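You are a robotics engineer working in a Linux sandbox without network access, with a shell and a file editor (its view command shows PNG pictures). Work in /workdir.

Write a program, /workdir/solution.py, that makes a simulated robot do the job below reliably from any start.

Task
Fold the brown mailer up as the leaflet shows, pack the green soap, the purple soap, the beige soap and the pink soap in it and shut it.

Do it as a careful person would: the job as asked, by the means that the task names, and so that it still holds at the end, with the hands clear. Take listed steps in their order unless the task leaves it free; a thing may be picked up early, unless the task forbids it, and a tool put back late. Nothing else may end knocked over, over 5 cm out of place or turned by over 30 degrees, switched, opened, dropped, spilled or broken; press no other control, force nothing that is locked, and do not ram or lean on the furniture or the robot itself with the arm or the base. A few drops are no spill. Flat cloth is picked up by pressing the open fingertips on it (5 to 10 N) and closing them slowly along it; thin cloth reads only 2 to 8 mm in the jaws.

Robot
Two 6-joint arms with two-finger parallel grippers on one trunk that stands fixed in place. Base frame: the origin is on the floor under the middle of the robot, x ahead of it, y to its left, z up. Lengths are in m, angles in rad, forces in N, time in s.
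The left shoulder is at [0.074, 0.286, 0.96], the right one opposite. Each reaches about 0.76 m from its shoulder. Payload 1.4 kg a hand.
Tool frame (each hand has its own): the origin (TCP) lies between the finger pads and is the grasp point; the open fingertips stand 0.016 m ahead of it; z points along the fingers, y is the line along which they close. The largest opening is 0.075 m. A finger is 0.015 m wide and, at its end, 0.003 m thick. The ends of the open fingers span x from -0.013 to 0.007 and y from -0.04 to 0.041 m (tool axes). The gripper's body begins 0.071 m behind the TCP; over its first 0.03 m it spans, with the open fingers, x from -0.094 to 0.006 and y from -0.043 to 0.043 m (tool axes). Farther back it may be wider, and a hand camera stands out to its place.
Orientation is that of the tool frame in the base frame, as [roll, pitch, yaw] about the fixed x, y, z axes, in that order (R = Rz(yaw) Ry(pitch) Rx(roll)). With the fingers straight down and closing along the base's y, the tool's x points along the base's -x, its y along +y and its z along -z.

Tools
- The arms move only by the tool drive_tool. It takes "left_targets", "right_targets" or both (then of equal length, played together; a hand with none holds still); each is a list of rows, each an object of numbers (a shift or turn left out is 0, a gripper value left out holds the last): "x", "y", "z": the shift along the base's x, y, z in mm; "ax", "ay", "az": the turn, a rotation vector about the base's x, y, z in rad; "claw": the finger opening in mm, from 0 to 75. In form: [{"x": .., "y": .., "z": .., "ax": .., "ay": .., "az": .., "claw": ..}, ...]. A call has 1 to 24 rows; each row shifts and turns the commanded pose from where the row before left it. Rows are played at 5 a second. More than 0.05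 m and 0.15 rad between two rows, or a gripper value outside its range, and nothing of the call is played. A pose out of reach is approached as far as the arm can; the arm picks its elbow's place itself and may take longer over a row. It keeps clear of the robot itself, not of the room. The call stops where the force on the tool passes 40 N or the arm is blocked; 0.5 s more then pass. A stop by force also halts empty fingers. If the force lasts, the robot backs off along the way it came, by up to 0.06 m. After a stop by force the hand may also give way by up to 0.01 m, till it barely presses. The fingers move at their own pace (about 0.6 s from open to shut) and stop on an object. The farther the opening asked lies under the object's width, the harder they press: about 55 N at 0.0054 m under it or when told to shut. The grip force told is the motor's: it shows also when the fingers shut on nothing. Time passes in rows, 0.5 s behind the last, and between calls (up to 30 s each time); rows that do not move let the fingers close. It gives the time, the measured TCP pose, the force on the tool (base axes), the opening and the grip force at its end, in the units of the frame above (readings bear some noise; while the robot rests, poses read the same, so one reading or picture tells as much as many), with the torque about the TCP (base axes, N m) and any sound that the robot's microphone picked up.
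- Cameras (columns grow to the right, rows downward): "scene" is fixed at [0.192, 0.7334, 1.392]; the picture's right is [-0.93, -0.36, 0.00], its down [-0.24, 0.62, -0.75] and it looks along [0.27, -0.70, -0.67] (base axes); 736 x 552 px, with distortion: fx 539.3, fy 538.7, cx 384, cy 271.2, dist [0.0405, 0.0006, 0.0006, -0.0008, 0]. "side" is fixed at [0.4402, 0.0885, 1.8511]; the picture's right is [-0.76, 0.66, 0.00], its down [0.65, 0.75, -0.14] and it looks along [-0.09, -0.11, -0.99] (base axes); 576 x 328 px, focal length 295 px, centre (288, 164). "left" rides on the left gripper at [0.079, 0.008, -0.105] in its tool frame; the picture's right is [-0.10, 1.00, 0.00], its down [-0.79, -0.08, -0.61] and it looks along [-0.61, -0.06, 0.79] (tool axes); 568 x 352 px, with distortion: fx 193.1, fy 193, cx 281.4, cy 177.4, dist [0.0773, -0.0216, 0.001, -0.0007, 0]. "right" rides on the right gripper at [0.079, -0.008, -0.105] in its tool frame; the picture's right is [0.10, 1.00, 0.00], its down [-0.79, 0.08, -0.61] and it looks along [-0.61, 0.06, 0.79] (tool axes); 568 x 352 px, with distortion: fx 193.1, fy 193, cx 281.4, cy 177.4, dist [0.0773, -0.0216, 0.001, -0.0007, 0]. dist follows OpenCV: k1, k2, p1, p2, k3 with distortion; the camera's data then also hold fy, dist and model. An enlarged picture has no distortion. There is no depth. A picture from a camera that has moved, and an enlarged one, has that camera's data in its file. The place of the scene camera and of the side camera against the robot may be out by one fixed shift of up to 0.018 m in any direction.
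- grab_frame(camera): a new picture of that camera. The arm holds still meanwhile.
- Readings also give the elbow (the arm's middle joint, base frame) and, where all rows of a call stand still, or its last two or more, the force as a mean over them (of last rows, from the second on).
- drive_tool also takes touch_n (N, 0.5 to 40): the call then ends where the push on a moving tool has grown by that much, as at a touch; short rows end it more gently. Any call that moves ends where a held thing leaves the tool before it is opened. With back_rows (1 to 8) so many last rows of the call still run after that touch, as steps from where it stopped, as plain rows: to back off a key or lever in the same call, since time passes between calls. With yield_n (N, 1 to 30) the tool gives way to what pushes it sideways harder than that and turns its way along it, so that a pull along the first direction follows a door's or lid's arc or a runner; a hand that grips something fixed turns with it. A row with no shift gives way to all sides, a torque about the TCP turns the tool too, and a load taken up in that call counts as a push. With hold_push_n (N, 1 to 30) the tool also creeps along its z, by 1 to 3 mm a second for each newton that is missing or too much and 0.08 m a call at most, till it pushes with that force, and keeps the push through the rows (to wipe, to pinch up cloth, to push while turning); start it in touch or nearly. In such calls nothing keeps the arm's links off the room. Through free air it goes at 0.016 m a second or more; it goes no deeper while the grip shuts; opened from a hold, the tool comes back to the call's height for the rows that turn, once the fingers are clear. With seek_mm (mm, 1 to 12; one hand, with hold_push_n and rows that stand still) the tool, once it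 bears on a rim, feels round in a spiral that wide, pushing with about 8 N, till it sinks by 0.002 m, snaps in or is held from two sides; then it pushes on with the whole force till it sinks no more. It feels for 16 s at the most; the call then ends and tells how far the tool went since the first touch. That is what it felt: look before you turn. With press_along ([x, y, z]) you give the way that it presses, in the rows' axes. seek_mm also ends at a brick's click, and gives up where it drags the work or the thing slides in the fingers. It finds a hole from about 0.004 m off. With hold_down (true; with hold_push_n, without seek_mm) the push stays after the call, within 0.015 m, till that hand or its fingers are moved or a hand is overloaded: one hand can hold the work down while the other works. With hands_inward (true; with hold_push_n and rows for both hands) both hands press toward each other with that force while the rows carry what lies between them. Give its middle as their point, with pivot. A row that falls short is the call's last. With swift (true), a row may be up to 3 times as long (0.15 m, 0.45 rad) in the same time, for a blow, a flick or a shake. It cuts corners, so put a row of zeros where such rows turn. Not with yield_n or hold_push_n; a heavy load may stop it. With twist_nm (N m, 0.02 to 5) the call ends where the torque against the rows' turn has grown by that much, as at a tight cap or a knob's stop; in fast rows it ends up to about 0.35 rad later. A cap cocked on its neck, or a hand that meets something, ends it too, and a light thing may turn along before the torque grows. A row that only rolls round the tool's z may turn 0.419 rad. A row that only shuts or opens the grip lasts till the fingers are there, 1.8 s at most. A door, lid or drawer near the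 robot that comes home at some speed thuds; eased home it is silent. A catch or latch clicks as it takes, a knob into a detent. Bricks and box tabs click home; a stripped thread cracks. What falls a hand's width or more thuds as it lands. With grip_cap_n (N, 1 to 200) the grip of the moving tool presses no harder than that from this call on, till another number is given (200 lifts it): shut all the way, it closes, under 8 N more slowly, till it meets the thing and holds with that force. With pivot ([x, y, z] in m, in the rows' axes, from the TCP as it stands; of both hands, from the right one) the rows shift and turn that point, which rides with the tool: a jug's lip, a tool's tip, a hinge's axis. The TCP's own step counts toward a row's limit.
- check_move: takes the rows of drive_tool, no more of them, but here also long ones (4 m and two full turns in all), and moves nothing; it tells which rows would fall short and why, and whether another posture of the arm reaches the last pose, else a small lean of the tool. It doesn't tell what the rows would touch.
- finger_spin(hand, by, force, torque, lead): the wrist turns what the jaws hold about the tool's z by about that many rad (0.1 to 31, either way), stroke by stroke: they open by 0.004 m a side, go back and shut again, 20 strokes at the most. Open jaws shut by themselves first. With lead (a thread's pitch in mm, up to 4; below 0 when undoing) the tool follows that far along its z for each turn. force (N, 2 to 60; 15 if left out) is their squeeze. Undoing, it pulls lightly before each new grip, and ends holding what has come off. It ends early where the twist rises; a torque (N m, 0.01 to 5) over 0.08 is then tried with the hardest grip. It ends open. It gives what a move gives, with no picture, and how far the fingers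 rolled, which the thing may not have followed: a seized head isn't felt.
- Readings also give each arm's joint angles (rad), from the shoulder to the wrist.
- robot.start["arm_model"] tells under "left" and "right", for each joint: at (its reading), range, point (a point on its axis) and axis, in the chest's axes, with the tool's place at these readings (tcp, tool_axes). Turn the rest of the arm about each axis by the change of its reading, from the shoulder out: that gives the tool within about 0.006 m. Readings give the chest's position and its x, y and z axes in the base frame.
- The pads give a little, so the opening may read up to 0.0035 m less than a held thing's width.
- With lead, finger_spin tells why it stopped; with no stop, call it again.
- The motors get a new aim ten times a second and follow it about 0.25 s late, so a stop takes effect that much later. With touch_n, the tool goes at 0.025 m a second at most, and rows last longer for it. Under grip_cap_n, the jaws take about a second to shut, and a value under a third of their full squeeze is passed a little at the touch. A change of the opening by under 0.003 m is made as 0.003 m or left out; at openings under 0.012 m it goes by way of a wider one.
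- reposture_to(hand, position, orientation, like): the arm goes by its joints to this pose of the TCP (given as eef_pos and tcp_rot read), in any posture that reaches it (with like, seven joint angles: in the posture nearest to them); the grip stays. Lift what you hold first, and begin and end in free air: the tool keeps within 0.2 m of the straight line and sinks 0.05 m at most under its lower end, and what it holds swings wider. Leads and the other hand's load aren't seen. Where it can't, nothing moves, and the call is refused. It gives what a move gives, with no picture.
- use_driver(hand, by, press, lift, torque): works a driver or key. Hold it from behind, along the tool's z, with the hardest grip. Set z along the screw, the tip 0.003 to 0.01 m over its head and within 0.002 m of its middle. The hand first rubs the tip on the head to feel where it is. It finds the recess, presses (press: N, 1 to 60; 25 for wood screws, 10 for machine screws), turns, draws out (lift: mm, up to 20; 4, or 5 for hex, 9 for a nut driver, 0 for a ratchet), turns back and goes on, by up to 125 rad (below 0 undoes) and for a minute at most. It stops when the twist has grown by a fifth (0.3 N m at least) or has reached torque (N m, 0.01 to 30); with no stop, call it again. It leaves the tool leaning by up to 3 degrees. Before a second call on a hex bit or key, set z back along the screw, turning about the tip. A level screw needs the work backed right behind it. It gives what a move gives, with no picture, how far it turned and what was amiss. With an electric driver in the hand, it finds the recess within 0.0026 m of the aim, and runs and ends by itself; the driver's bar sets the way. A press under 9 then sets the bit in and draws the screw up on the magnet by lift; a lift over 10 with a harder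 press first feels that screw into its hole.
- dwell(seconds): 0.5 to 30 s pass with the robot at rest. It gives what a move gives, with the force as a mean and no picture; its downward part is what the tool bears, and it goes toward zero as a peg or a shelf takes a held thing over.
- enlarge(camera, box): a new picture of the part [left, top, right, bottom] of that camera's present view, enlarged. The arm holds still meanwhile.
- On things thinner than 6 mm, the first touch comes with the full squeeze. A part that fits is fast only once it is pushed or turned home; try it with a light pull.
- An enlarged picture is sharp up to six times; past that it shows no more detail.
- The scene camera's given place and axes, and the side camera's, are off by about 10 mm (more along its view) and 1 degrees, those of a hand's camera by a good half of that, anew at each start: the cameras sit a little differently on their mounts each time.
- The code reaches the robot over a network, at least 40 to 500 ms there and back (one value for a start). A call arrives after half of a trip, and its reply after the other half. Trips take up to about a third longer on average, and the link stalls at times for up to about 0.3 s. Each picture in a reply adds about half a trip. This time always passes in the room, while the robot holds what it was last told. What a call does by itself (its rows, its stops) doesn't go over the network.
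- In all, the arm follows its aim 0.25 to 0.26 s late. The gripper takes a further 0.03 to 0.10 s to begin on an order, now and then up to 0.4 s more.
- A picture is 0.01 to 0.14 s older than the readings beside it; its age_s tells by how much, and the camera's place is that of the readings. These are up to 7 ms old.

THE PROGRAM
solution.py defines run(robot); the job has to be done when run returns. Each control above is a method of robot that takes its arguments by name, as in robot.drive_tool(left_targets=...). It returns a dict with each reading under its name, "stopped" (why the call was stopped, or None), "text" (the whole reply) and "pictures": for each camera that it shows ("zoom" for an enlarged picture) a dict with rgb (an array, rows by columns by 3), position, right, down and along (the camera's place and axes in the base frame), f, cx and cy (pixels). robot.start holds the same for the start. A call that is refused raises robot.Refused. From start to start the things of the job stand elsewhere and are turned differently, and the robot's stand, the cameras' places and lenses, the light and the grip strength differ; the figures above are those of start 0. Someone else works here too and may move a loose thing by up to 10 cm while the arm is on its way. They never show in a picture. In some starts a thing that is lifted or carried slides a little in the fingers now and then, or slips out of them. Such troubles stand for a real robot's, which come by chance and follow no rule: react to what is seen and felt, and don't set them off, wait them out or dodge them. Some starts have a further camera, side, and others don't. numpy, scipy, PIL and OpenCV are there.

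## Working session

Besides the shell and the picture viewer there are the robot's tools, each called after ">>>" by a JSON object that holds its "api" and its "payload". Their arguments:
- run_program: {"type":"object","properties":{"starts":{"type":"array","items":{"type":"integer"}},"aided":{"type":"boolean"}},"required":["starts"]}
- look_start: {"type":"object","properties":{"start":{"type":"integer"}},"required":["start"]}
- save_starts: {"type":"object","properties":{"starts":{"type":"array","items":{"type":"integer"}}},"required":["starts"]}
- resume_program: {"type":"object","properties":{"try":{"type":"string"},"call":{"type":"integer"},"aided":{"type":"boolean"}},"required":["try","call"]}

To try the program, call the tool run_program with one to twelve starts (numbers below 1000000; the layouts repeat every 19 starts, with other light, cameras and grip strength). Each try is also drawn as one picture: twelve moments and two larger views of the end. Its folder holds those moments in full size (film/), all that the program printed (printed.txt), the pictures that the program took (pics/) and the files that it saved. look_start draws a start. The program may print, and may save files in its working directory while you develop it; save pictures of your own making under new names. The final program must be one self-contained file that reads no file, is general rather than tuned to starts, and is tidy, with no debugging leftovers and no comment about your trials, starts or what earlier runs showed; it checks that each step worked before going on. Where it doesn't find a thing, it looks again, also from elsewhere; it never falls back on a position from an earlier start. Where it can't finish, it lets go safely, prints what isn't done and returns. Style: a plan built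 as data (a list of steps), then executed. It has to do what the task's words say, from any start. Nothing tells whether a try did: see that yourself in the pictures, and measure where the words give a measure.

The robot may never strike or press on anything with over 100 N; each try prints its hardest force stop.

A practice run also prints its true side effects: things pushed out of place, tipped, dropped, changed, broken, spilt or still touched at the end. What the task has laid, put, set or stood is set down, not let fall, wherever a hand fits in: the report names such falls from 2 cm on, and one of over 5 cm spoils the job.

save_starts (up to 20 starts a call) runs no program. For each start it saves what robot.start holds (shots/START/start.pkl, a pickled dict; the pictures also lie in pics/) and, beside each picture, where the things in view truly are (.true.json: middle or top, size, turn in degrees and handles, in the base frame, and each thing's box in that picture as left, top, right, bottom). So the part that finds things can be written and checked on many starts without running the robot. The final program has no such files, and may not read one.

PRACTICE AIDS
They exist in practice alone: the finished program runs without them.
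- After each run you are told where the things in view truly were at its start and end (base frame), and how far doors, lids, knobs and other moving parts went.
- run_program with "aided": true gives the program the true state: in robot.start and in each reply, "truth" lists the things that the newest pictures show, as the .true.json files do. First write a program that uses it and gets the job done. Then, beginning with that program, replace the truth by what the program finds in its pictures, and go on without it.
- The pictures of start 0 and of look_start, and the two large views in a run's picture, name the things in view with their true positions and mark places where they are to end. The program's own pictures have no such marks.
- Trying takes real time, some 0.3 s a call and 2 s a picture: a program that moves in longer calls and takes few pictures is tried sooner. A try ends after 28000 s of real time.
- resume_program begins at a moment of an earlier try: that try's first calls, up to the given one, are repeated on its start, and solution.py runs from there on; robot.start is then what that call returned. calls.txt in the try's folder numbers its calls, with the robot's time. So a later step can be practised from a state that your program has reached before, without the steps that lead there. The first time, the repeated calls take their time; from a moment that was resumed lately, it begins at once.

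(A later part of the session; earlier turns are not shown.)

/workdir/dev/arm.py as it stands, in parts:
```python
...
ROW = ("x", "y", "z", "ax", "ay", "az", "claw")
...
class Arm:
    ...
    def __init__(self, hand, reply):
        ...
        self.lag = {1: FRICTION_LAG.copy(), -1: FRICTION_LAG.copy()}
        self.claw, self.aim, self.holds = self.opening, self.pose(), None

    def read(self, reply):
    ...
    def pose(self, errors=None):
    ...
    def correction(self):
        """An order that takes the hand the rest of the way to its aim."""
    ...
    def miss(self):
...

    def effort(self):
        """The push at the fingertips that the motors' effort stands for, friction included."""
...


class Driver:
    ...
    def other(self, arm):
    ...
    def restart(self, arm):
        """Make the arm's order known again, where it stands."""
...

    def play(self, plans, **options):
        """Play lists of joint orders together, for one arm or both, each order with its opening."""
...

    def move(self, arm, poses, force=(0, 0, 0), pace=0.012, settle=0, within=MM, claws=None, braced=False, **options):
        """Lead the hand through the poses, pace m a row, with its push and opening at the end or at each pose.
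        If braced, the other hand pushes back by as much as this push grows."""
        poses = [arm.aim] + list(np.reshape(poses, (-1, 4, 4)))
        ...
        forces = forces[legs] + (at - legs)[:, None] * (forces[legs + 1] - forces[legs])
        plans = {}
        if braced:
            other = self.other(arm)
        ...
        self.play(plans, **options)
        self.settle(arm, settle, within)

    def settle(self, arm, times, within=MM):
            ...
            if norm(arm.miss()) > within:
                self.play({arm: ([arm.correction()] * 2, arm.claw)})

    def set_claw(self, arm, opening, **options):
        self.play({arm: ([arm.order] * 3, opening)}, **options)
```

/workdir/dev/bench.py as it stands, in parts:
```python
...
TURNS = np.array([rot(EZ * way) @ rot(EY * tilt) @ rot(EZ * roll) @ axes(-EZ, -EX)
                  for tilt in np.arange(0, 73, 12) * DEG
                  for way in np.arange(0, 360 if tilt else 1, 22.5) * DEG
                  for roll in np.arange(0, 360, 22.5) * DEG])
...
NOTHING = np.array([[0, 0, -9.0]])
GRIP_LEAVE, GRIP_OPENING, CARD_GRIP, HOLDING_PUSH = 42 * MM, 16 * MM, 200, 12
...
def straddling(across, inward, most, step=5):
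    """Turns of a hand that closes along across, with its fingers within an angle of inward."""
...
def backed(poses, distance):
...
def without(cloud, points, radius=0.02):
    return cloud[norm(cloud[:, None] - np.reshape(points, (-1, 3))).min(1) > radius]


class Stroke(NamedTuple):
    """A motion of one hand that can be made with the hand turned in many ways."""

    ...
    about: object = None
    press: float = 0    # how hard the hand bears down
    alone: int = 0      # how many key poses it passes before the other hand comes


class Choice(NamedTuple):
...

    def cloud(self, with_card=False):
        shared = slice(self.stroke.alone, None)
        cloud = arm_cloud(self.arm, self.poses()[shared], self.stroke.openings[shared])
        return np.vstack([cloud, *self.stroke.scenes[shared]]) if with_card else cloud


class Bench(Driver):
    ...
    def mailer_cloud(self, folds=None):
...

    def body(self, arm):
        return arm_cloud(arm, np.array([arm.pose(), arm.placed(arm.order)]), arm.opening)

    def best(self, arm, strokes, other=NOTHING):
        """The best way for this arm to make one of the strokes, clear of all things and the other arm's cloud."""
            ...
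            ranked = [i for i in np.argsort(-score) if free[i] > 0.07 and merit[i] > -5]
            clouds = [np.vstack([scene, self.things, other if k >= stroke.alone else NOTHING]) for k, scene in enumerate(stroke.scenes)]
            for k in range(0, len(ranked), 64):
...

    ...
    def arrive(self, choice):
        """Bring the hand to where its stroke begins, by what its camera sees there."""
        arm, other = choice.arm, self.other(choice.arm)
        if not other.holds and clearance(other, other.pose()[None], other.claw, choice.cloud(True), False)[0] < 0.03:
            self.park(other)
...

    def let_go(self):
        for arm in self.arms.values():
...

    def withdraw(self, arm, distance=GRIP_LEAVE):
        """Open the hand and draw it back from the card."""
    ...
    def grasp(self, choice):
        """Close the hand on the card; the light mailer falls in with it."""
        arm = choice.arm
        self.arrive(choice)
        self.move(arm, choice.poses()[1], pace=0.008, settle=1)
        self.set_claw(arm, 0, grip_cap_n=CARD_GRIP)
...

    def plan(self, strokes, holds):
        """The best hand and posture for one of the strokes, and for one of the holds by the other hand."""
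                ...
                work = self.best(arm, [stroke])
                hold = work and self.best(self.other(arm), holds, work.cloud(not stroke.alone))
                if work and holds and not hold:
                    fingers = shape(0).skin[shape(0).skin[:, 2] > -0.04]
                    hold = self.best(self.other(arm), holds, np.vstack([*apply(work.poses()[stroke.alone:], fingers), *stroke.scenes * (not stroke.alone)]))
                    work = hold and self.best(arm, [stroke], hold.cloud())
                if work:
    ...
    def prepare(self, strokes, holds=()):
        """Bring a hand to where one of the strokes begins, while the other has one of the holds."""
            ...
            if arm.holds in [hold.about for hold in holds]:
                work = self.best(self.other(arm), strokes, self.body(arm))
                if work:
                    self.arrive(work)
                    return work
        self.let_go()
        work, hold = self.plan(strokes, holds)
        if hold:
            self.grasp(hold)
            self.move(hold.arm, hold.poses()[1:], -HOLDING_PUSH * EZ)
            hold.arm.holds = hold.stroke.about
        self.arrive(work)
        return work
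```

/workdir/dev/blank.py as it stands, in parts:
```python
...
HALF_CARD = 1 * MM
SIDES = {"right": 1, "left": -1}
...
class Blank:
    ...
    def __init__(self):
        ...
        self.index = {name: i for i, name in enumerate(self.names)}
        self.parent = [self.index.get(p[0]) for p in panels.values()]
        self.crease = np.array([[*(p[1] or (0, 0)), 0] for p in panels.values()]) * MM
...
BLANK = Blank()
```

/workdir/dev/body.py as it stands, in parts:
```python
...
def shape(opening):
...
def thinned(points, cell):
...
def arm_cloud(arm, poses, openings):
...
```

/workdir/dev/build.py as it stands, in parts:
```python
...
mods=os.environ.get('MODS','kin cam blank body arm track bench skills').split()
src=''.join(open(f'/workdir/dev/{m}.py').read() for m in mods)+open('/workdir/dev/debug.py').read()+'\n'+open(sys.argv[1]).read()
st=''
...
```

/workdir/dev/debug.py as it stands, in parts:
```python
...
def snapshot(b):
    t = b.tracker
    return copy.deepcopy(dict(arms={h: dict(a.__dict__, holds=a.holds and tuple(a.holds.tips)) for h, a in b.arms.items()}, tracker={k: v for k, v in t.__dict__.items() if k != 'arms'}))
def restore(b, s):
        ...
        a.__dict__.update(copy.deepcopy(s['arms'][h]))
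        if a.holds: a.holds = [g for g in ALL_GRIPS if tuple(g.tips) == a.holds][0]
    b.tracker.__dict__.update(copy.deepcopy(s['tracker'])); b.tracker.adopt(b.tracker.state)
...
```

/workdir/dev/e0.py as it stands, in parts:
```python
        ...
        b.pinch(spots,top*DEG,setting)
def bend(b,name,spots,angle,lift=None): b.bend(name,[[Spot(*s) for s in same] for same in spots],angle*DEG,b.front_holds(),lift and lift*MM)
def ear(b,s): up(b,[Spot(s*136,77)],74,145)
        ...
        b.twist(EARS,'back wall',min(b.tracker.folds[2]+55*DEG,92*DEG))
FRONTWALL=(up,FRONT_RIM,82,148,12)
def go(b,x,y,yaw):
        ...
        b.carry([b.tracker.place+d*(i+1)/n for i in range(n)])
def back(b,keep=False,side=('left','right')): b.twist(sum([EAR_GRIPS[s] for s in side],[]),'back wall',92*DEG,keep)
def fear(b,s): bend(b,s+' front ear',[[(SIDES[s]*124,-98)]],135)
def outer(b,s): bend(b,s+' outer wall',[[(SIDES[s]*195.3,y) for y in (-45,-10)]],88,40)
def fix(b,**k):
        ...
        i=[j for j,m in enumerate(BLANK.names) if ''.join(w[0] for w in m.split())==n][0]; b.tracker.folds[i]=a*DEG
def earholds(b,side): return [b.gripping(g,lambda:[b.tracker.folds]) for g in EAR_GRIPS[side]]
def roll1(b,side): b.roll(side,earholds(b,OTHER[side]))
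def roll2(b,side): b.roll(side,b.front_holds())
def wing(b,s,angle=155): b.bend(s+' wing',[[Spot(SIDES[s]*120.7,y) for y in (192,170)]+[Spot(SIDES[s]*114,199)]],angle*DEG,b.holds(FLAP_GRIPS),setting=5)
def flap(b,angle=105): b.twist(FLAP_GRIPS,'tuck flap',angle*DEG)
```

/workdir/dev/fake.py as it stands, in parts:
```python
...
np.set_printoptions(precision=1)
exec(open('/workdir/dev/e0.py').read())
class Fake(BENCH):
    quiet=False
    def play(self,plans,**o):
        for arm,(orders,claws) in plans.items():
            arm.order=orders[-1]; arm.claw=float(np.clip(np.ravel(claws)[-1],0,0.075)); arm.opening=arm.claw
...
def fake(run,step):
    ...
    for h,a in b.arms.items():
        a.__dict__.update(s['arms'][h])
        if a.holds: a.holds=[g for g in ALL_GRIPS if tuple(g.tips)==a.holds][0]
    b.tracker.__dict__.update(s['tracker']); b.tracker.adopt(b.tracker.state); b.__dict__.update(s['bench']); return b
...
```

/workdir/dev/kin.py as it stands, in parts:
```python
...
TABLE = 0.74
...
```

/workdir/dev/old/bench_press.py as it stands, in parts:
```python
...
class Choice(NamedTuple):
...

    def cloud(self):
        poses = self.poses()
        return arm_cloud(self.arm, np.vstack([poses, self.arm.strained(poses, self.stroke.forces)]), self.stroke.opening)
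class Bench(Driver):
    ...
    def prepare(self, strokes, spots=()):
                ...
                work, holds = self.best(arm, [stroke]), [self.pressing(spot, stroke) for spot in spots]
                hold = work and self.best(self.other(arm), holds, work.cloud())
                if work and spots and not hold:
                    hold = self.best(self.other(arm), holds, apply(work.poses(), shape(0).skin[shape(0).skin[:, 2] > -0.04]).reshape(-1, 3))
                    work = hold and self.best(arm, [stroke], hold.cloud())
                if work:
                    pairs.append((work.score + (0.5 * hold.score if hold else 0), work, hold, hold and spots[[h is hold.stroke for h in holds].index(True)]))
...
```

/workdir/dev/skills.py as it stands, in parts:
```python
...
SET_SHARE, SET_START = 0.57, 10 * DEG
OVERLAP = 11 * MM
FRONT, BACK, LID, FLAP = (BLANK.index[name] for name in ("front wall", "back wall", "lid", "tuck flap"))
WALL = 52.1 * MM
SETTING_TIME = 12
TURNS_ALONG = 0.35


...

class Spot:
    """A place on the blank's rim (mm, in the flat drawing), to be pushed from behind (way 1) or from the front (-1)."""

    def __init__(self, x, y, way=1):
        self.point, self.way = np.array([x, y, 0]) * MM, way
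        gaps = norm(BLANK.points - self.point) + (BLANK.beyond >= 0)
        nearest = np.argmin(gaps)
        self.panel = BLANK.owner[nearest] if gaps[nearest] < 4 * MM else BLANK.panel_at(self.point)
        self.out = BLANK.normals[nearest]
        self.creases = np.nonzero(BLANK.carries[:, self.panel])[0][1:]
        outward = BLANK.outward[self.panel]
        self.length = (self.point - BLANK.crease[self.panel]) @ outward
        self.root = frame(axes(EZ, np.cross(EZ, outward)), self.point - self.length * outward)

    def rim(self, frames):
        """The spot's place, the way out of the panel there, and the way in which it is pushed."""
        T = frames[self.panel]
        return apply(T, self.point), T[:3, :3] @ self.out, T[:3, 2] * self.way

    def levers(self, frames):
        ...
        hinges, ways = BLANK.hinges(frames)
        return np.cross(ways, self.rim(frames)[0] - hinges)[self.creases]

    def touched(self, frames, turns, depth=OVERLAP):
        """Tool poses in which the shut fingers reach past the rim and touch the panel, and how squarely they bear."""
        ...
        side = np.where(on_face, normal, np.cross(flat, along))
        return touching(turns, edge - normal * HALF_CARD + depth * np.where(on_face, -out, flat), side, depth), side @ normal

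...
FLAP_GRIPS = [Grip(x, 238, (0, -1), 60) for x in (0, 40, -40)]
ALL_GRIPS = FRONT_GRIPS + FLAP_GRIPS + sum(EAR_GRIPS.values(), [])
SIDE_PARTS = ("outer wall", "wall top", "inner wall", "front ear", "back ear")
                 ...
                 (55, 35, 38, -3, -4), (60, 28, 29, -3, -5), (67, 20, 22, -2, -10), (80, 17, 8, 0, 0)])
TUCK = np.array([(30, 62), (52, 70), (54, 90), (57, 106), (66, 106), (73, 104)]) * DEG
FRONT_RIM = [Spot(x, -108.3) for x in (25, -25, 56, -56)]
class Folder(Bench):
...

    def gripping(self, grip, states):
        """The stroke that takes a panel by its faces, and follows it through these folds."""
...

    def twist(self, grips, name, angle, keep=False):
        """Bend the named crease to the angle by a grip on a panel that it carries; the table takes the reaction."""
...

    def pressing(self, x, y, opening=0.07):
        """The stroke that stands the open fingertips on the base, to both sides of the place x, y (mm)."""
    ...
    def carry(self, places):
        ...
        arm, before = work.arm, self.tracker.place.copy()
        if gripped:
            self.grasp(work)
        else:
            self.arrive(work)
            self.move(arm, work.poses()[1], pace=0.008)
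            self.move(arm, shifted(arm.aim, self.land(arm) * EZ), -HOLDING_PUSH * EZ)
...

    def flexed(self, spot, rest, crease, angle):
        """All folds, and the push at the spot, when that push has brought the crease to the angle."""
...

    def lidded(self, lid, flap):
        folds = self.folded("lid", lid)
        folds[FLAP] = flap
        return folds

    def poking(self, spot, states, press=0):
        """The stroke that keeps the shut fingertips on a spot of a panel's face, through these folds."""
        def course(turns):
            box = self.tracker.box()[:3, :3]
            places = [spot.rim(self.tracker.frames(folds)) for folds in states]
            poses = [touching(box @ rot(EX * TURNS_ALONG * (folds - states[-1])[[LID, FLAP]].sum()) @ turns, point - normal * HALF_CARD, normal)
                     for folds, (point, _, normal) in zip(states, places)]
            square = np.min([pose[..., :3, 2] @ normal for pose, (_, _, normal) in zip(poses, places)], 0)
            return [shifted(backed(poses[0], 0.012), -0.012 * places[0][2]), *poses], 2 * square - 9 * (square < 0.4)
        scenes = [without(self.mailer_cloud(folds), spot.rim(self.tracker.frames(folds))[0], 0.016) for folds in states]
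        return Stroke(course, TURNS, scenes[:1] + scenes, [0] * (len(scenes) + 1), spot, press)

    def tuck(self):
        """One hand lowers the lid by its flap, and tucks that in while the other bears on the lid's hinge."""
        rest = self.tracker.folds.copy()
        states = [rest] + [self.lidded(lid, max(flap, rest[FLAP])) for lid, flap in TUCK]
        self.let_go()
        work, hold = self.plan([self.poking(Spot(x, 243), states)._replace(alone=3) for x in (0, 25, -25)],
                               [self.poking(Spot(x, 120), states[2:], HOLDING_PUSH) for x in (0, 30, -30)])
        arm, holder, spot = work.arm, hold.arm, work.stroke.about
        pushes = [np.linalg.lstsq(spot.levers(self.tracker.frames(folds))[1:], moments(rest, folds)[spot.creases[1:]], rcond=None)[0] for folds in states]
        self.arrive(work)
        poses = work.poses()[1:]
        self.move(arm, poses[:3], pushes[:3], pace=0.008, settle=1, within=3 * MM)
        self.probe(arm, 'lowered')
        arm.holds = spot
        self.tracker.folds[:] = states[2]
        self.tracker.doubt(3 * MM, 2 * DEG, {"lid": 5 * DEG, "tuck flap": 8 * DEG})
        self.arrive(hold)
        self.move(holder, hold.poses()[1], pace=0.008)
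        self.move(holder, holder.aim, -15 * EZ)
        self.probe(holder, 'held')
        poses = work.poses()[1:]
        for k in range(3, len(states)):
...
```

View /workdir/runs/053_start11/film.png

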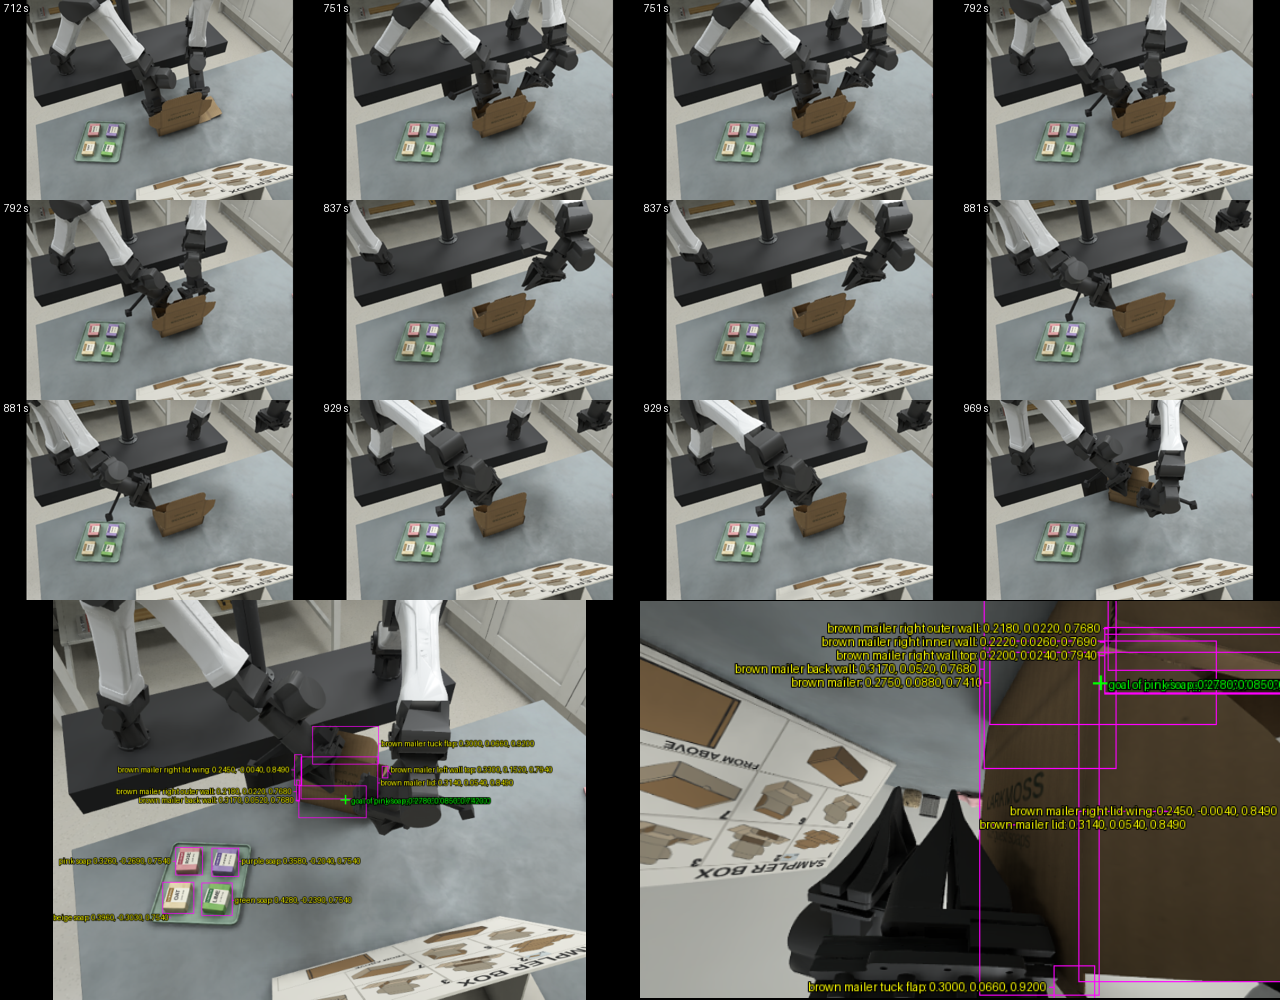

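```bash
cd /workdir && python3 - <<'EOF'
p='dev/bench.py'; s=open(p).read()
s=s.replace("""    press: float = 0    # how hard the hand bears down
    alone: int = 0      # how many key poses it passes before the other hand comes
""","""    press: float = 0    # how hard the hand bears down
""")
s=s.replace("""        shared = slice(self.stroke.alone, None)
        cloud = arm_cloud(self.arm, self.poses()[shared], self.stroke.openings[shared])
        return np.vstack([cloud, *self.stroke.scenes[shared]]) if with_card else cloud""","""        cloud = arm_cloud(self.arm, self.poses(), self.stroke.openings)
        return np.vstack([cloud, *self.stroke.scenes]) if with_card else cloud""")
s=s.replace("""            clouds = [np.vstack([scene, self.things, other if k >= stroke.alone else NOTHING]) for k, scene in enumerate(stroke.scenes)]""","""            clouds = [np.vstack([scene, self.things, other]) for scene in stroke.scenes]""")
s=s.replace("""                hold = work and self.best(self.other(arm), holds, work.cloud(not stroke.alone))
                if work and holds and not hold:
                    fingers = shape(0).skin[shape(0).skin[:, 2] > -0.04]
                    hold = self.best(self.other(arm), holds, np.vstack([*apply(work.poses()[stroke.alone:], fingers), *stroke.scenes * (not stroke.alone)]))
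""","""                hold = work and self.best(self.other(arm), holds, work.cloud())
                if work and holds and not hold:
                    fingers = shape(0).skin[shape(0).skin[:, 2] > -0.04]
                    hold = self.best(self.other(arm), holds, np.vstack(apply(work.poses(), fingers)))
""")
s=s.replace("""        arm = choice.arm
        self.arrive(choice)
        self.move(arm, choice.poses()[1], pace=0.008, settle=1)""","""        arm = choice.arm
        self.move(arm, choice.poses()[1], pace=0.008, settle=1)""")
s=s.replace("""        if hold:
            self.grasp(hold)""","""        if hold:
            self.arrive(hold)
            self.grasp(hold)""")
open(p,'w').write(s)
p='dev/skills.py'; s=open(p).read()
a=s.index("    def twist(self"); b=s.index("    def pressing(self")
s=s[:a]+'''    def through(self, stages, step):
        """The folds at every step of the way through the stages, which give angles (degrees) by crease; how hard
        the hand is to bear down in each; and where the creases come to rest afterwards."""
        states, presses, rest = [self.tracker.folds.copy()], [0], self.tracker.folds.copy()
        for angles, press in stages:
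            goal = states[-1].copy()
            goal[[BLANK.index[name] for name in angles]] = np.array(list(angles.values())) * DEG
            count = 2 + int(np.abs(goal - states[-1]).max() / step)
            states += list(np.linspace(states[-1], goal, count)[1:])
            presses += list(np.linspace(presses[-1], press, count)[1:])
            rest = set_by(rest, goal)
        return states, presses, rest

    def twist(self, grips, stages, holds=(), keep=False, setting=0):
        """Bend creases through the stages by a grip on a panel that they carry."""
        before = self.tracker.folds.copy()
        keys, presses, rest = self.through(stages, 45 * DEG)
        work = self.prepare([self.gripping(grip, lambda: keys, max(presses), None if keep else rest) for grip in grips], holds)
        arm, grip = work.arm, work.stroke.about
        self.grasp(work)
        states, presses, _ = self.through(stages, 8 * DEG)
        moved = np.nonzero(BLANK.carries[:, grip.panel])[0][1:]
        self.move(arm, self.gripped(grip, states, work.turn), np.outer(presses, -EZ))
        self.probe(arm, 'twisted')
        if keep:
            arm.holds = grip
            self.tracker.folds[:] = states[-1]
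            return self.tracker.doubt(5 * MM, 3 * DEG, {BLANK.names[i]: 6 * DEG for i in moved})
        if setting:
            self.call("dwell", seconds=setting)
        self.move(arm, self.gripped(grip, np.linspace(states[-1], rest, 8), work.turn), min(presses[-1], 3) * -EZ)
        self.withdraw(arm)
        self.measure(arm, [rest, before], moved)

    def holds(self, grips):
        return [self.gripping(grip, lambda: [self.tracker.folds], HOLDING_PUSH) for grip in grips]

    def front_holds(self):
        return self.holds(FRONT_GRIPS)

'''+s[b:]
a=s.index("    def gripping(self"); b=s.index("    def through(self")
s=s[:a]+'''    def gripped(self, grip, states, turns):
        local = frame(turns, grip.tips - turns @ TIP)
        return [self.tracker.frames(folds)[grip.panel] @ local for folds in states]

    def gripping(self, grip, states, press, rest=None):
        """The stroke that takes a panel by its faces and follows it through these folds, to leave it at rest."""
        def course(turns):
            poses = self.gripped(grip, states(), turns)
            left = [] if rest is None else [backed(self.gripped(grip, [rest], turns)[0], GRIP_LEAVE)]
            return [backed(poses[0], GRIP_LEAVE), *poses, *left], turns[..., 2] @ grip.inward
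        held = [self.mailer_cloud(folds)[BLANK.skin_owner != grip.panel] for folds in states()]
        left = [] if rest is None else [self.mailer_cloud(rest)]
        openings = [GRIP_OPENING] * 2 + [4 * MM] * (len(held) - 1) + [GRIP_OPENING] * len(left)
        return Stroke(course, straddling(EZ, grip.inward, grip.lean, 3), [self.mailer_cloud(), *held, *left], openings, grip, press)

'''+s[b:]
s=s.replace("""ALL_GRIPS = FRONT_GRIPS + FLAP_GRIPS + sum(EAR_GRIPS.values(), [])""","""WING_GRIPS = {side: [Grip(s * x, y, (-s * 0.6, -1), 33) for x, y in ((104, 180), (110, 182))] for side, s in SIDES.items()}
ALL_GRIPS = FRONT_GRIPS + FLAP_GRIPS + sum(EAR_GRIPS.values(), []) + sum(WING_GRIPS.values(), [])""")
s=s.replace("""        if gripped:
            self.grasp(work)
        else:
            self.arrive(work)
            self.move""","""        self.arrive(work)
        if gripped:
            self.grasp(work)
        else:
            self.move""")
open(p,'w').write(s)
p='dev/e0.py'; s=open(p).read()
s=s[:s.index("EARS=[")]+s[s.index("FRONTWALL="):]
s=s.replace("b.twist(sum([EAR_GRIPS[s] for s in side],[]),'back wall',92*DEG,keep)","b.twist(sum([EAR_GRIPS[s] for s in side],[]),[({'back wall':45},5),({'back wall':92},12)],keep=keep)")
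s=s.replace("[b.gripping(g,lambda:[b.tracker.folds]) for g in EAR_GRIPS[side]]","b.holds(EAR_GRIPS[side])")
s=s[:s.index("def wing")]+'''def wing(b,s,angle=150): b.twist(WING_GRIPS[s],[({s+' wing':angle},0)],b.front_holds(),setting=10)
def flap(b,angle=80,lid=75,back=12): b.twist(FLAP_GRIPS,[({'tuck flap':angle,'lid':5},6),({'tuck flap':45,'lid':40},3),({'tuck flap':back,'lid':lid},2)])
'''
open(p,'w').write(s)
EOF
cat > /tmp/d1.py <<'EOF'
exec(open('/workdir/dev/fake.py').read())
b=fake('052',5)
def tw(b,grips,stages,press=0):
    keys, presses, rest = b.through(stages, 45 * DEG)
    why(b,[b.gripping(g, lambda: keys, press, rest) for g in grips])
for a in (120,135,150,160):
  print(a)
  for s in SIDES: tw(b,WING_GRIPS[s],[({s+' wing':a},0)])
fix(b,rw=88,lw=88)
tw(b,FLAP_GRIPS,[({'tuck flap':80,'lid':5},6),({'tuck flap':45,'lid':40},3),({'tuck flap':12,'lid':75},2)],6)
EOF
python3 /tmp/d1.py 2>&1 | tail -30
```

```text
120
[104. 180.] n46 | l reach0 +trunk0 clear26 best5.0 both0 | r reach18 +trunk18 clear26 best5.0 both7 [5.  5.  5.  5.  3.8 5. ]
[110. 182.] n46 | l reach0 +trunk0 clear29 best5.0 both0 | r reach18 +trunk18 clear29 best5.0 both9 [5.  5.  5.  5.  4.4 5. ]
[-104.  180.] n46 | l reach23 +trunk23 clear26 best5.0 both7 [5.  5.  5.  5.  3.8 5. ] | r reach0 +trunk0 clear26 best5.0 both0
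[-110.  182.] n46 | l reach23 +trunk23 clear29 best5.0 both9 [5.  5.  5.  5.  4.4 5. ] | r reach0 +trunk0 clear29 best5.0 both0
135
[104. 180.] n46 | l reach0 +trunk0 clear17 best3.9 both0 | r reach11 +trunk11 clear17 best3.9 both0 [5.  4.1 3.8 3.2 2.  0.  5. ]
[110. 182.] n46 | l reach0 +trunk0 clear20 best4.4 both0 | r reach9 +trunk9 clear20 best4.4 both0 [5.  3.7 3.5 3.  1.8 0.  5. ]
[-104.  180.] n46 | l reach23 +trunk23 clear17 best3.9 both3 [5. 5. 5. 5. 5. 2. 5.] | r reach0 +trunk0 clear17 best3.9 both0
[-110.  182.] n46 | l reach23 +trunk23 clear20 best4.4 both5 [5.  5.  5.  5.  5.  2.5 5. ] | r reach0 +trunk0 clear20 best4.4 both0
150
[104. 180.] n46 | l reach0 +trunk0 clear4 best1.6 both0 | r reach0 +trunk0 clear4 best1.6 both0
[110. 182.] n46 | l reach0 +trunk0 clear6 best2.0 both0 | r reach0 +trunk0 clear6 best2.0 both0
[-104.  180.] n46 | l reach21 +trunk21 clear4 best1.6 both0 [1.3 0.  0.  0.  0.  0.  0. ] | r reach0 +trunk0 clear4 best1.6 both0
[-110.  182.] n46 | l reach21 +trunk21 clear6 best2.0 both0 [1.6 0.  0.  0.  0.  0.  0. ] | r reach0 +trunk0 clear6 best2.0 both0
160
[104. 180.] n46 | l reach0 +trunk0 clear0 best0.0 both0 | r reach0 +trunk0 clear0 best0.0 both0
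[110. 182.] n46 | l reach0 +trunk0 clear0 best0.0 both0 | r reach0 +trunk0 clear0 best0.0 both0
[-104.  180.] n46 | l reach15 +trunk15 clear0 best0.0 both0 [1.3 0.  0.  0.  0.  0.  0. ] | r reach0 +trunk0 clear0 best0.0 both0
[-110.  182.] n46 | l reach15 +trunk15 clear0 best0.0 both0 [1.6 0.  0.  0.  0.  0.  0. ] | r reach0 +trunk0 clear0 best0.0 both0
[  0. 238.] n82 | l reach0 +trunk0 clear1 best1.3 both0 | r reach0 +trunk0 clear0 best0.1 both0
[ 40. 238.] n82 | l reach0 +trunk0 clear2 best1.2 both0 | r reach0 +trunk0 clear2 best1.3 both0
[-40. 238.] n82 | l reach0 +trunk0 clear2 best1.3 both0 | r reach0 +trunk0 clear1 best1.0 both0
```

```bash
cd /workdir && ls runs/052_start11 | grep -v -E '^(c0|g0|state)'; ls dev/old; grep -n "def bend(self" -A42 runs/052_start11/*.py 2>/dev/null | head -60; grep -h "probe [0-9]" runs/04[3-4]*/printed.txt | cut -c1-190 | head -30
```

```text
calls.txt
film
film.png
pics
printed.txt
solution.py
z0547_r2.png
bench_press.py
drv.py
drv2.py
e1.py
e2.py
e3.py
e4.py
e5.py
e6.py
e7.py
e8.py
kin.py
skills_press.py
skills_press2.py
1274:    def bend(self, name, spots, angle, holds, lift=None):
1275-        """Push the named crease to the angle, at one of the spots, and let it go."""
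1276-        crease = BLANK.index[name]
1277-        work = self.prepare([self.bending(spot, crease, angle, -0.5 * k) for k, same in enumerate(spots) for spot in same], holds)
1278-        arm, (spot, told, low), rest = work.arm, work.stroke.about, self.tracker.folds.copy()
1279-
1280-        def follow(start, end, loaded=1):
1281-            states = [self.flexed(spot, rest, crease, a) for a in np.linspace(start, end, 2 + int(abs(end - start) / (8 * DEG)))[1:]]
1282-            turn = self.tracker.box()[:3, :3] @ work.turn
1283-            self.move(arm, [spot.touched(self.tracker.frames(folds), turn)[0] for folds, _ in states], [loaded * push for _, push in states], pace=0.01)
1284-
1285-        if low:
1286-            self.slip_under(work, lift)
1287-        else:
1288-            self.move(arm, work.poses()[1], pace=0.008)
1289-        now = told
1290-        for goal in (now + 0.4 * (angle - now), now + 0.85 * (angle - now), angle, angle):
1291-            if (angle - now) * spot.way < 4 * DEG:
1292-                break
1293-            follow(told, told + goal - now)
1294-            told += goal - now
1295-            self.measure(arm, [self.flexed(spot, rest, crease, goal)[0], set_by(rest, self.tracker.folds)], spot.creases)
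1296-            now = self.tracker.folds[crease]
1297-            if (told - now) * spot.way > 30 * DEG:
1298-                break
1299-        rest = set_by(rest, self.tracker.folds)
1300-        follow(told, rest[crease], 0)
1301-        _, out, normal = spot.rim(self.tracker.frames(rest))
1302-        self.move(arm, shifted(arm.aim, 0.015 * out - 0.01 * normal * (normal[2] < 0.9)))
1303-        self.measure(arm, [rest], spot.creases)
1304-
1305-    def rolled(self, side, folds):
1306-        folds = folds.copy()
1307-        folds[[BLANK.index[f"{side} {name}"] for name in SIDE_PARTS]] = np.pi / 2
1308-        return folds
1309-
1310-    def rolling(self, side, y, folds):
1311-        """The stroke that pushes a side wall up, rolls its inner wall over and squeezes the two together."""
1312-        s, outer = SIDES[side], folds[BLANK.index[f"{side} outer wall"]]
1313-        rising = [(93 + 108 * np.cos(a), 108 * np.sin(a) - 20, 60) for a in np.linspace(outer, 85 * DEG, 3)]
1314-        path = np.array([np.add(rising[0], (14, 0, 0)), *rising, *ROLL[:, :3]]) * MM
1315-
1316-        def course(turns):
```

```bash
cd /workdir && python3 - <<'EOF'
p='dev/skills.py'; s=open(p).read()
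# spots may lie on creases
a=s.index("class Spot:"); b=s.index("    def rim(self, frames)")
s=s[:a]+'''class Spot:
    """A place on a panel's rim (mm, in the flat drawing), to be pushed from behind at a depth from the rim."""

    def __init__(self, x, y, depth=11):
        self.point, self.depth = np.array([x, y, 0]) * MM, depth * MM
        nearest = np.argmin(norm(BLANK.points - self.point) + (BLANK.beyond == np.take(BLANK.parent, BLANK.owner)))
        self.panel, self.out = BLANK.owner[nearest], BLANK.normals[nearest]
        self.creases = np.nonzero(BLANK.carries[:, self.panel])[0][1:]
        outward = BLANK.outward[self.panel]
        self.length = (self.point - BLANK.crease[self.panel]) @ outward
        self.root = frame(axes(EZ, np.cross(EZ, outward)), self.point - self.length * outward)

'''+s[b:]
s=s.replace("T[:3, 2] * self.way","T[:3, 2]")
s=s.replace("""        return np.cross(ways, self.rim(frames)[0] - hinges)[self.creases]""","""        edge, out, _ = self.rim(frames)
        return np.cross(ways, edge - self.depth / 2 * out - hinges)[self.creases]""")
s=s.replace("def touched(self, frames, turns, depth=OVERLAP):","def touched(self, frames, turns):")
s=s.replace("edge - normal * HALF_CARD + depth * np.where(on_face, -out, flat), side, depth), side @ normal","edge - normal * HALF_CARD + self.depth * np.where(on_face, -out, flat), side, self.depth), side @ normal")
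s=s.replace("OVERLAP = 11 * MM\n","").replace("TURNS_ALONG = 0.35\n","")
a=s.index("    def flexed(self"); b=s.index("    def rolled(self")
s=s[:a]+'''    def pushing(self, spot, states, merit=0, press=0):
        """The stroke that pushes a panel at the spot through these folds."""
        edge, out, normal = spot.rim(self.tracker.frames(states[0]))

        def course(turns):
            turns = self.tracker.box()[:3, :3] @ turns
            poses, square = zip(*(spot.touched(self.tracker.frames(folds), turns) for folds in states))
            _, out, normal = spot.rim(self.tracker.frames(states[0]))
            back = 0.025 * out + 0.02 * EZ if edge[2] < TABLE + 0.013 else -0.014 * normal - (0.008 + spot.depth / 2) * turns[..., 2]
            return [shifted(poses[0], back), *poses], merit + 2 * np.mean(square, 0) - 9 * (np.min(square, 0) < 0.6)
        scenes = [without(self.mailer_cloud(folds), spot.rim(self.tracker.frames(folds))[0], spot.depth + 0.009) for folds in states]
        return Stroke(course, TURNS, scenes[:1] + scenes, [0] * (len(scenes) + 1), spot, press)

    def push(self, work, states, rest, load=1):
        """Lead the pushing hand through these folds, after the hand that holds the mailer if that gives way."""
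        arm, spot, holder = work.arm, work.stroke.about, self.other(work.arm)
        poses, forces = [], []
        for folds in states:
            frames = self.tracker.frames(folds)
            levers, wanted = spot.levers(frames), moments(rest, folds)[spot.creases]
            worked = spot.creases[-2:] if spot.panel == FLAP else spot.creases[np.abs(wanted) > 1e-6][-1:]
            rows = np.isin(spot.creases, worked)
            poses.append(spot.touched(frames, self.tracker.box()[:3, :3] @ work.turn)[0])
            forces.append(load * np.linalg.lstsq(levers[rows], wanted[rows], rcond=None)[0] if rows.any() else np.zeros(3))
        self.move(arm, shifted(np.array(poses), holder.gave()), forces, pace=0.008)
        arm.aim = shifted(poses[-1], holder.gave())
        self.settle(arm, 2 * (load > 0), 2 * MM)

    def slip_under(self, work, lift):
        """The holding hand lifts the mailer by its front wall, so that this hand's fingers get under it."""
        holder = self.other(work.arm)
        held, push = holder.aim, holder.force
        self.move(holder, [held, shifted(held, lift * EZ)])
        self.move(work.arm, work.poses()[1], pace=0.008, settle=1)
        self.move(holder, [held, held], [0 * EZ, push])

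    def bend(self, name, spots, angle, holds, lift=None, setting=0):
        """Push the named crease to the angle, at one of the spots, and let it go."""
        crease, before = BLANK.index[name], self.tracker.folds.copy()
        low = spots[0].rim(self.tracker.frames())[0][2] < TABLE + 0.012
        start = self.folded(name, before[crease] + low * 0.011 / norm(spots[0].levers(self.tracker.frames())[list(spots[0].creases).index(crease)]))
        end = self.folded(name, angle)
        keys = np.linspace(start, end, 2 + int((angle - start[crease]) / (30 * DEG)))
        work = self.prepare([self.pushing(spot, keys, -0.2 * k) for k, spot in enumerate(spots)], holds)
        arm, spot = work.arm, work.stroke.about
        if low:
            self.slip_under(work, lift)
        else:
            self.move(arm, work.poses()[1], pace=0.008)
        for a, b in zip(keys, keys[1:]):
            self.push(work, np.linspace(a, b, 4)[1:], before)
            self.probe(arm, f'{b[crease] / DEG:.0f} miss{arm.miss() / MM} holder{self.other(arm).gave() / MM}')
        if setting:
            self.call("dwell", seconds=setting)
        rest = set_by(before, end)
        self.push(work, np.linspace(end, rest, 6)[1:], before, 0)
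        self.move(arm, self.pushing(spot, [rest]).course(work.turn)[0][0])
        self.measure(arm, [rest, before], spot.creases)

'''+s[b:]
a=s.index("    def lidded(self")
s=s[:a]+'''    def lidded(self, lid, flap):
        folds = self.folded("lid", lid)
        folds[FLAP] = flap
        return folds

    def tuck(self):
        """One hand backs the mailer at the lid's hinge, the other folds the flap in behind the front wall."""
        rest = self.tracker.folds.copy()
        keys = [rest] + [self.lidded(max(lid, rest[LID]), max(flap, rest[FLAP])) for lid, flap in TUCK]
        self.let_go()
        work, hold = self.plan([self.pushing(Spot(x, 264.6, 19), keys) for x in (0, 20, -20)],
                               [self.pushing(Spot(x, 108.3), [rest]) for x in (0, 20, -20)])
        arm, holder = work.arm, hold.arm
        self.arrive(hold)
        self.move(holder, hold.poses()[1], pace=0.006)
        self.hold(hold)
        self.probe(holder, 'held')
        self.arrive(work)
        self.move(arm, work.poses()[1], pace=0.008)
        for a, b in zip(keys, keys[1:]):
            self.push(work, np.linspace(a, b, 3)[1:], rest)
            self.probe(arm, f'{b[[LID, FLAP]] / DEG} miss{arm.miss() / MM} holder{holder.gave() / MM}')
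        self.move(arm, arm.aim)
        self.move(arm, backed(arm.aim, 0.03))
        self.probe(arm, 'off')
        self.let_go()
        self.measure(arm, [self.lidded(TUCK[-1, 0], 102 * DEG), set_by(rest, keys[-1])], [LID, FLAP])

    def press_lid(self):
        work = self.prepare([self.pushing(Spot(x, 217.6, 15), [self.tracker.folds, self.lidded(90 * DEG, 90 * DEG)], press=HOLDING_PUSH) for x in (0, 20, -20)])
        arm = work.arm
        self.move(arm, work.poses()[1:], [0 * EZ, -4 * EZ], pace=0.008)
        self.probe(arm, 'down')
        self.move(arm, arm.aim, -10 * EZ)
        self.probe(arm, 'pressed')
        self.move(arm, shifted(arm.aim, 0.05 * EZ))
        self.measure(arm, [self.lidded(90 * DEG, 90 * DEG), self.tracker.folds], [LID, FLAP])
'''
s=s.replace("TUCK = np.array([(30, 62), (52, 70), (54, 90), (57, 106), (66, 106), (73, 104)]) * DEG","TUCK = np.array([(50, 52), (53, 75), (53, 95), (55, 110), (63, 110), (70, 107)]) * DEG")
s=s.replace("""WING_GRIPS = {side: [Grip(s * x, y, (-s * 0.6, -1), 33) for x, y in ((104, 180), (110, 182))] for side, s in SIDES.items()}
ALL_GRIPS = FRONT_GRIPS + FLAP_GRIPS + sum(EAR_GRIPS.values(), []) + sum(WING_GRIPS.values(), [])""","ALL_GRIPS = FRONT_GRIPS + FLAP_GRIPS + sum(EAR_GRIPS.values(), [])")
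s=s.replace("""            arm.holds = grip
            self.tracker.folds[:] = states[-1]""","""            self.hold(work)
            self.tracker.folds[:] = states[-1]""")
open(p,'w').write(s)

p='dev/bench.py'; s=open(p).read()
s=s.replace("""            hold.arm.holds = hold.stroke.about
""","""            self.hold(hold)
""")
s=s.replace("""    def let_go(self):""","""    def hold(self, choice):
        choice.arm.holds, choice.arm.anchor = choice.stroke.about, apply(choice.arm.reading, TIP)

    def let_go(self):""")
open(p,'w').write(s)
p='dev/arm.py'; s=open(p).read()
s=s.replace("self.claw, self.aim, self.holds = self.opening, self.pose(), None","self.claw, self.aim, self.holds, self.anchor = self.opening, self.pose(), None, None")
s=s.replace("""    def effort(self):""","""    def gave(self):
        \"\"\"How far a holding hand has been pushed aside.\"\"\"
        return (apply(self.reading, TIP) - self.anchor) * [1, 1, 0] if self.holds else np.zeros(3)

    def effort(self):""")
s=s.replace(""", claws=None, braced=False, **options):
        \"\"\"Lead the hand through the poses, pace m a row, with its push and opening at the end or at each pose.
        If braced, the other hand pushes back by as much as this push grows.\"\"\"""",""", claws=None, **options):
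        \"\"\"Lead the hand through the poses, pace m a row, with its push and opening at the end or at each pose.\"\"\"""")
a=s.index("        plans = {}\n"); b=s.index("        self.settle(arm, settle, within)")
s=s[:a]+"""        orders = arm.orders([blend(poses[i], poses[i + 1], t - i) for i, t in zip(legs, at)], forces)
        self.play(arm, orders, np.interp(at, np.arange(len(poses)), claws), **options)
"""+s[b:]
a=s.index("    def play(self"); b=s.index("    def move(self")
s=s[:a]+'''    def play(self, arm, orders, claws, **options):
        """Play a list of joint orders, each with its opening."""
        poses = chain(arm.hand, np.array([arm.order, *orders]))[0]
        steps = np.hstack([np.diff(poses[:, :3, 3], axis=0) / MM, rotvec(poses[1:, :3, :3] @ inv(poses[:-1])[:, :3, :3])])
        parts = 1 + np.maximum(norm(steps[:, :3]) / 49, norm(steps[:, 3:]) / 0.148).astype(int)
        table = np.column_stack([steps / parts[:, None], np.clip(np.broadcast_to(claws, len(orders)) / MM, 0, 75)])
        rows = [dict(zip(ROW, row)) for row in np.repeat(table, parts, 0).tolist()]
        arm.order, arm.claw = orders[-1], table[-1, -1] * MM
        for i in range(0, len(rows), 24):
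            reply = self.call("drive_tool", **{arm.hand + "_targets": rows[i:i + 24]}, **options)
            if reply["stopped"] or "out of reach" in reply["text"]:
                for each in self.arms.values():
                    self.restart(each)
                raise Trouble(reply["stopped"] or "the arm fell short")

'''+s[b:]
s=s.replace("self.play({arm: ([arm.correction()] * 2, arm.claw)})","self.play(arm, [arm.correction()] * 2, arm.claw)").replace("self.play({arm: ([arm.order] * 3, opening)}, **options)","self.play(arm, [arm.order] * 3, opening, **options)")
open(p,'w').write(s)
p='dev/fake.py'; s=open(p).read()
s=s.replace("""    def play(self,plans,**o):
        for arm,(orders,claws) in plans.items():""","""    def play(self,arm,orders,claws,**o):
        if 1:""")
s=s.replace("""        a.__dict__.update(s['arms'][h])
        if a.holds: a.holds=[g for g in ALL_GRIPS if tuple(g.tips)==a.holds][0]""","""        a.__dict__.update(s['arms'][h])
        if a.holds: a.holds=([g for g in ALL_GRIPS if tuple(g.tips)==a.holds]+[True])[0]; a.__dict__.setdefault('anchor',apply(a.reading,TIP))""")
open(p,'w').write(s)
p='dev/debug.py'; s=open(p).read()
s=s.replace("holds=a.holds and tuple(a.holds.tips))","holds=a.holds and tuple(getattr(a.holds, 'tips', (0,))))")
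s=s.replace("if a.holds: a.holds = [g for g in ALL_GRIPS if tuple(g.tips) == a.holds][0]","if a.holds: a.holds = ([g for g in ALL_GRIPS if tuple(g.tips) == a.holds] + [True])[0]; a.__dict__.setdefault('anchor', apply(a.reading, TIP))")
open(p,'w').write(s)
p='dev/e0.py'; s=open(p).read()
s=s.replace("def bend(b,name,spots,angle,lift=None): b.bend(name,[[Spot(*s) for s in same] for same in spots],angle*DEG,b.front_holds(),lift and lift*MM)","def bend(b,name,spots,angle,lift=None): b.bend(name,[Spot(*s) for s in spots],angle*DEG,b.front_holds(),lift and lift*MM)")
s=s.replace("[[(SIDES[s]*124,-98)]]","[(SIDES[s]*124,-98)]").replace("[[(SIDES[s]*195.3,y) for y in (-45,-10)]]","[(SIDES[s]*195.3,y) for y in (-45,-10)]")
s=s[:s.index("def wing")]+'''def wing(b,s,angle=160): b.bend(s+' wing',[Spot(SIDES[s]*120.7,y,14) for y in (172,180)],angle*DEG,b.holds(FLAP_GRIPS),setting=3)
def flap(b,angle=85): b.twist(FLAP_GRIPS,[({'tuck flap':angle},6)])
def lid(b,angle=68): bend(b,'lid',[(x,217.6,13) for x in (0,30,-30)],angle)
'''
open(p,'w').write(s)
p='dev/blank.py'; s=open(p).read()
s=s.replace("self.parent = [self.index.get(p[0]) for p in panels.values()]","self.parent = [self.index.get(p[0], -2) for p in panels.values()]")
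open(p,'w').write(s)
EOF
cat > /tmp/d1.py <<'EOF'
exec(open('/workdir/dev/fake.py').read())
b=fake('052',5)
t=time.time()
for f in (lambda:wing(b,'right'),lambda:wing(b,'left'),lambda:flap(b,85),lambda:lid(b),b.tuck,b.press_lid):
    print('--'); f()
print(time.time()-t)
EOF
python3 /tmp/d1.py 2>&1 | tail -20
```

```text
   l s4.1 z[ 6  0 -8] x[-3 -9 -2] at[-20  64  41]
Traceback (most recent call last):
  File "/tmp/d1.py", line 5, in <module>
    print('--'); f()
                 ~^^
  File "/workdir/dev/skills.py", line 358, in tuck
    self.arrive(hold)
    ~~~~~~~~~~~^^^^^^
  File "<string>", line 22, in arrive
  File "/workdir/dev/bench.py", line 132, in arrive
    self.park(other)
    ~~~~~~~~~^^^^^^^
  File "/workdir/dev/bench.py", line 126, in park
    self.move(arm, self.way_to(arm, PARKED[arm.hand], arm.claw), pace=0.035)
                   ~~~~~~~~~~~^^^^^^^^^^^^^^^^^^^^^^^^^^^^^^^^^
  File "/workdir/dev/bench.py", line 110, in way_to
    return route(arm, goal, min(opening, arm.claw), np.vstack([self.mailer_cloud(), self.things]), self.body(self.other(arm)))
  File "/workdir/dev/body.py", line 134, in route
    raise Trouble(f"no free way for the {arm.hand} hand")
lib.Trouble: no free way for the right hand
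```

```bash
cd /workdir && cat >> /tmp/d1.py <<'EOF'
EOF
sed -i 's/    print(.--.); f()/    print("--")\n    try: f()\n    except Trouble as e:\n        print(e)\n        for a in b.arms.values(): print(a.hand,apply(inv(b.tracker.box())@a.pose(),TIP)\/MM,clearance(a,a.pose()[None],a.claw,b.mailer_cloud(),False)\/MM,clearance(a,a.pose()[None],a.claw,b.body(b.other(a)),False)\/MM,leeway(a.q))\n        break/' /tmp/d1.py; python3 /tmp/d1.py 2>&1 | tail -30
```

```text
--
   l s2.9 z[ 5  0 -9] x[9 0 5] at[-40  57 182]
   r s4.0 z[-7  7 -3] x[-1 -5 -9] at[115  72 116]
--
   r s2.7 z[-7  0 -7] x[ 7  0 -7] at[ 40  57 182]
   l s3.9 z[ 7  7 -3] x[ 1 -5 -9] at[-115   72  116]
--
   r s2.8 z[-7  0 -7] x[ 7  0 -7] at[  0  57 182]
--
   r s3.0 z[-6  1 -8] x[ 8  0 -6] at[ 30 -58  29]
   l s3.7 z[ 6  0 -8] x[-6 -7 -4] at[-30  65 149]
--
   l s4.1 z[ 6  0 -8] x[-3 -9 -2] at[-20  64  41]
no free way for the right hand
left [-38.7  22.2 156.2] [21.3] [40.] 0.5056695828275957
right [ 54.8 -60.9  62.8] [0.] [40.] 0.7777620293867478
5.1107399463653564
```

```bash
cd /workdir && python3 - <<'EOF'
p='dev/bench.py'; s=open(p).read()
s=s.replace("""    return cloud[norm(cloud[:, None] - np.reshape(points, (-1, 3))).min(1) > radius]""","""    return cloud[cKDTree(np.reshape(points, (-1, 3))).query(cloud)[0] > radius]""")
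s=s.replace("""    def cloud(self, with_card=False):
        cloud = arm_cloud(self.arm, self.poses(), self.stroke.openings)
        return np.vstack([cloud, *self.stroke.scenes]) if with_card else cloud""","""    def cloud(self):
        return arm_cloud(self.arm, self.poses(), self.stroke.openings)""")
s=s.replace("choice.cloud(True), False)[0] < 0.03","np.vstack([choice.cloud(), self.swept(choice.stroke)]), False)[0] < 0.03")
s=s.replace("""    def body(self, arm):""","""    def swept(self, stroke):
        \"\"\"Where the mailer's panels go in a stroke.\"\"\"
        return np.vstack([NOTHING, without(thinned(np.vstack(stroke.scenes), 4 * MM), self.mailer_cloud(), 8 * MM)])

    def body(self, arm):""")
s=s.replace("hold = work and self.best(self.other(arm), holds, work.cloud())","hold = work and self.best(self.other(arm), holds, np.vstack([work.cloud(), self.swept(stroke)]))")
s=s.replace("np.vstack(apply(work.poses(), fingers)))","np.vstack([*apply(work.poses(), fingers), self.swept(stroke)]))")
s=s.replace("""                work = self.best(self.other(arm), strokes, self.body(arm))
""","""                free = [stroke for stroke in strokes if clearance(arm, arm.pose()[None], 0, self.swept(stroke))[0] >= 1]
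                work = self.best(self.other(arm), free, self.body(arm))
""")
open(p,'w').write(s)
EOF
python3 /tmp/d1.py 2>&1 | tail -30
```

```text
--
   l s2.9 z[ 5  0 -9] x[9 0 5] at[-40  57 182]
   r s4.0 z[-7  7 -3] x[-1 -5 -9] at[115  72 116]
--
   r s2.7 z[-7  0 -7] x[ 7  0 -7] at[ 40  57 182]
   l s3.9 z[ 7  7 -3] x[ 1 -5 -9] at[-115   72  116]
--
   r s2.8 z[-7  0 -7] x[ 7  0 -7] at[  0  57 182]
--
no hand gets there
left [-106.6   18.9  121.2] [24.2] [40.] 0.36373994529732734
right [ 28.2  22.7 199.8] [8.2] [40.] 0.7911243872463669
3.0589141845703125
```

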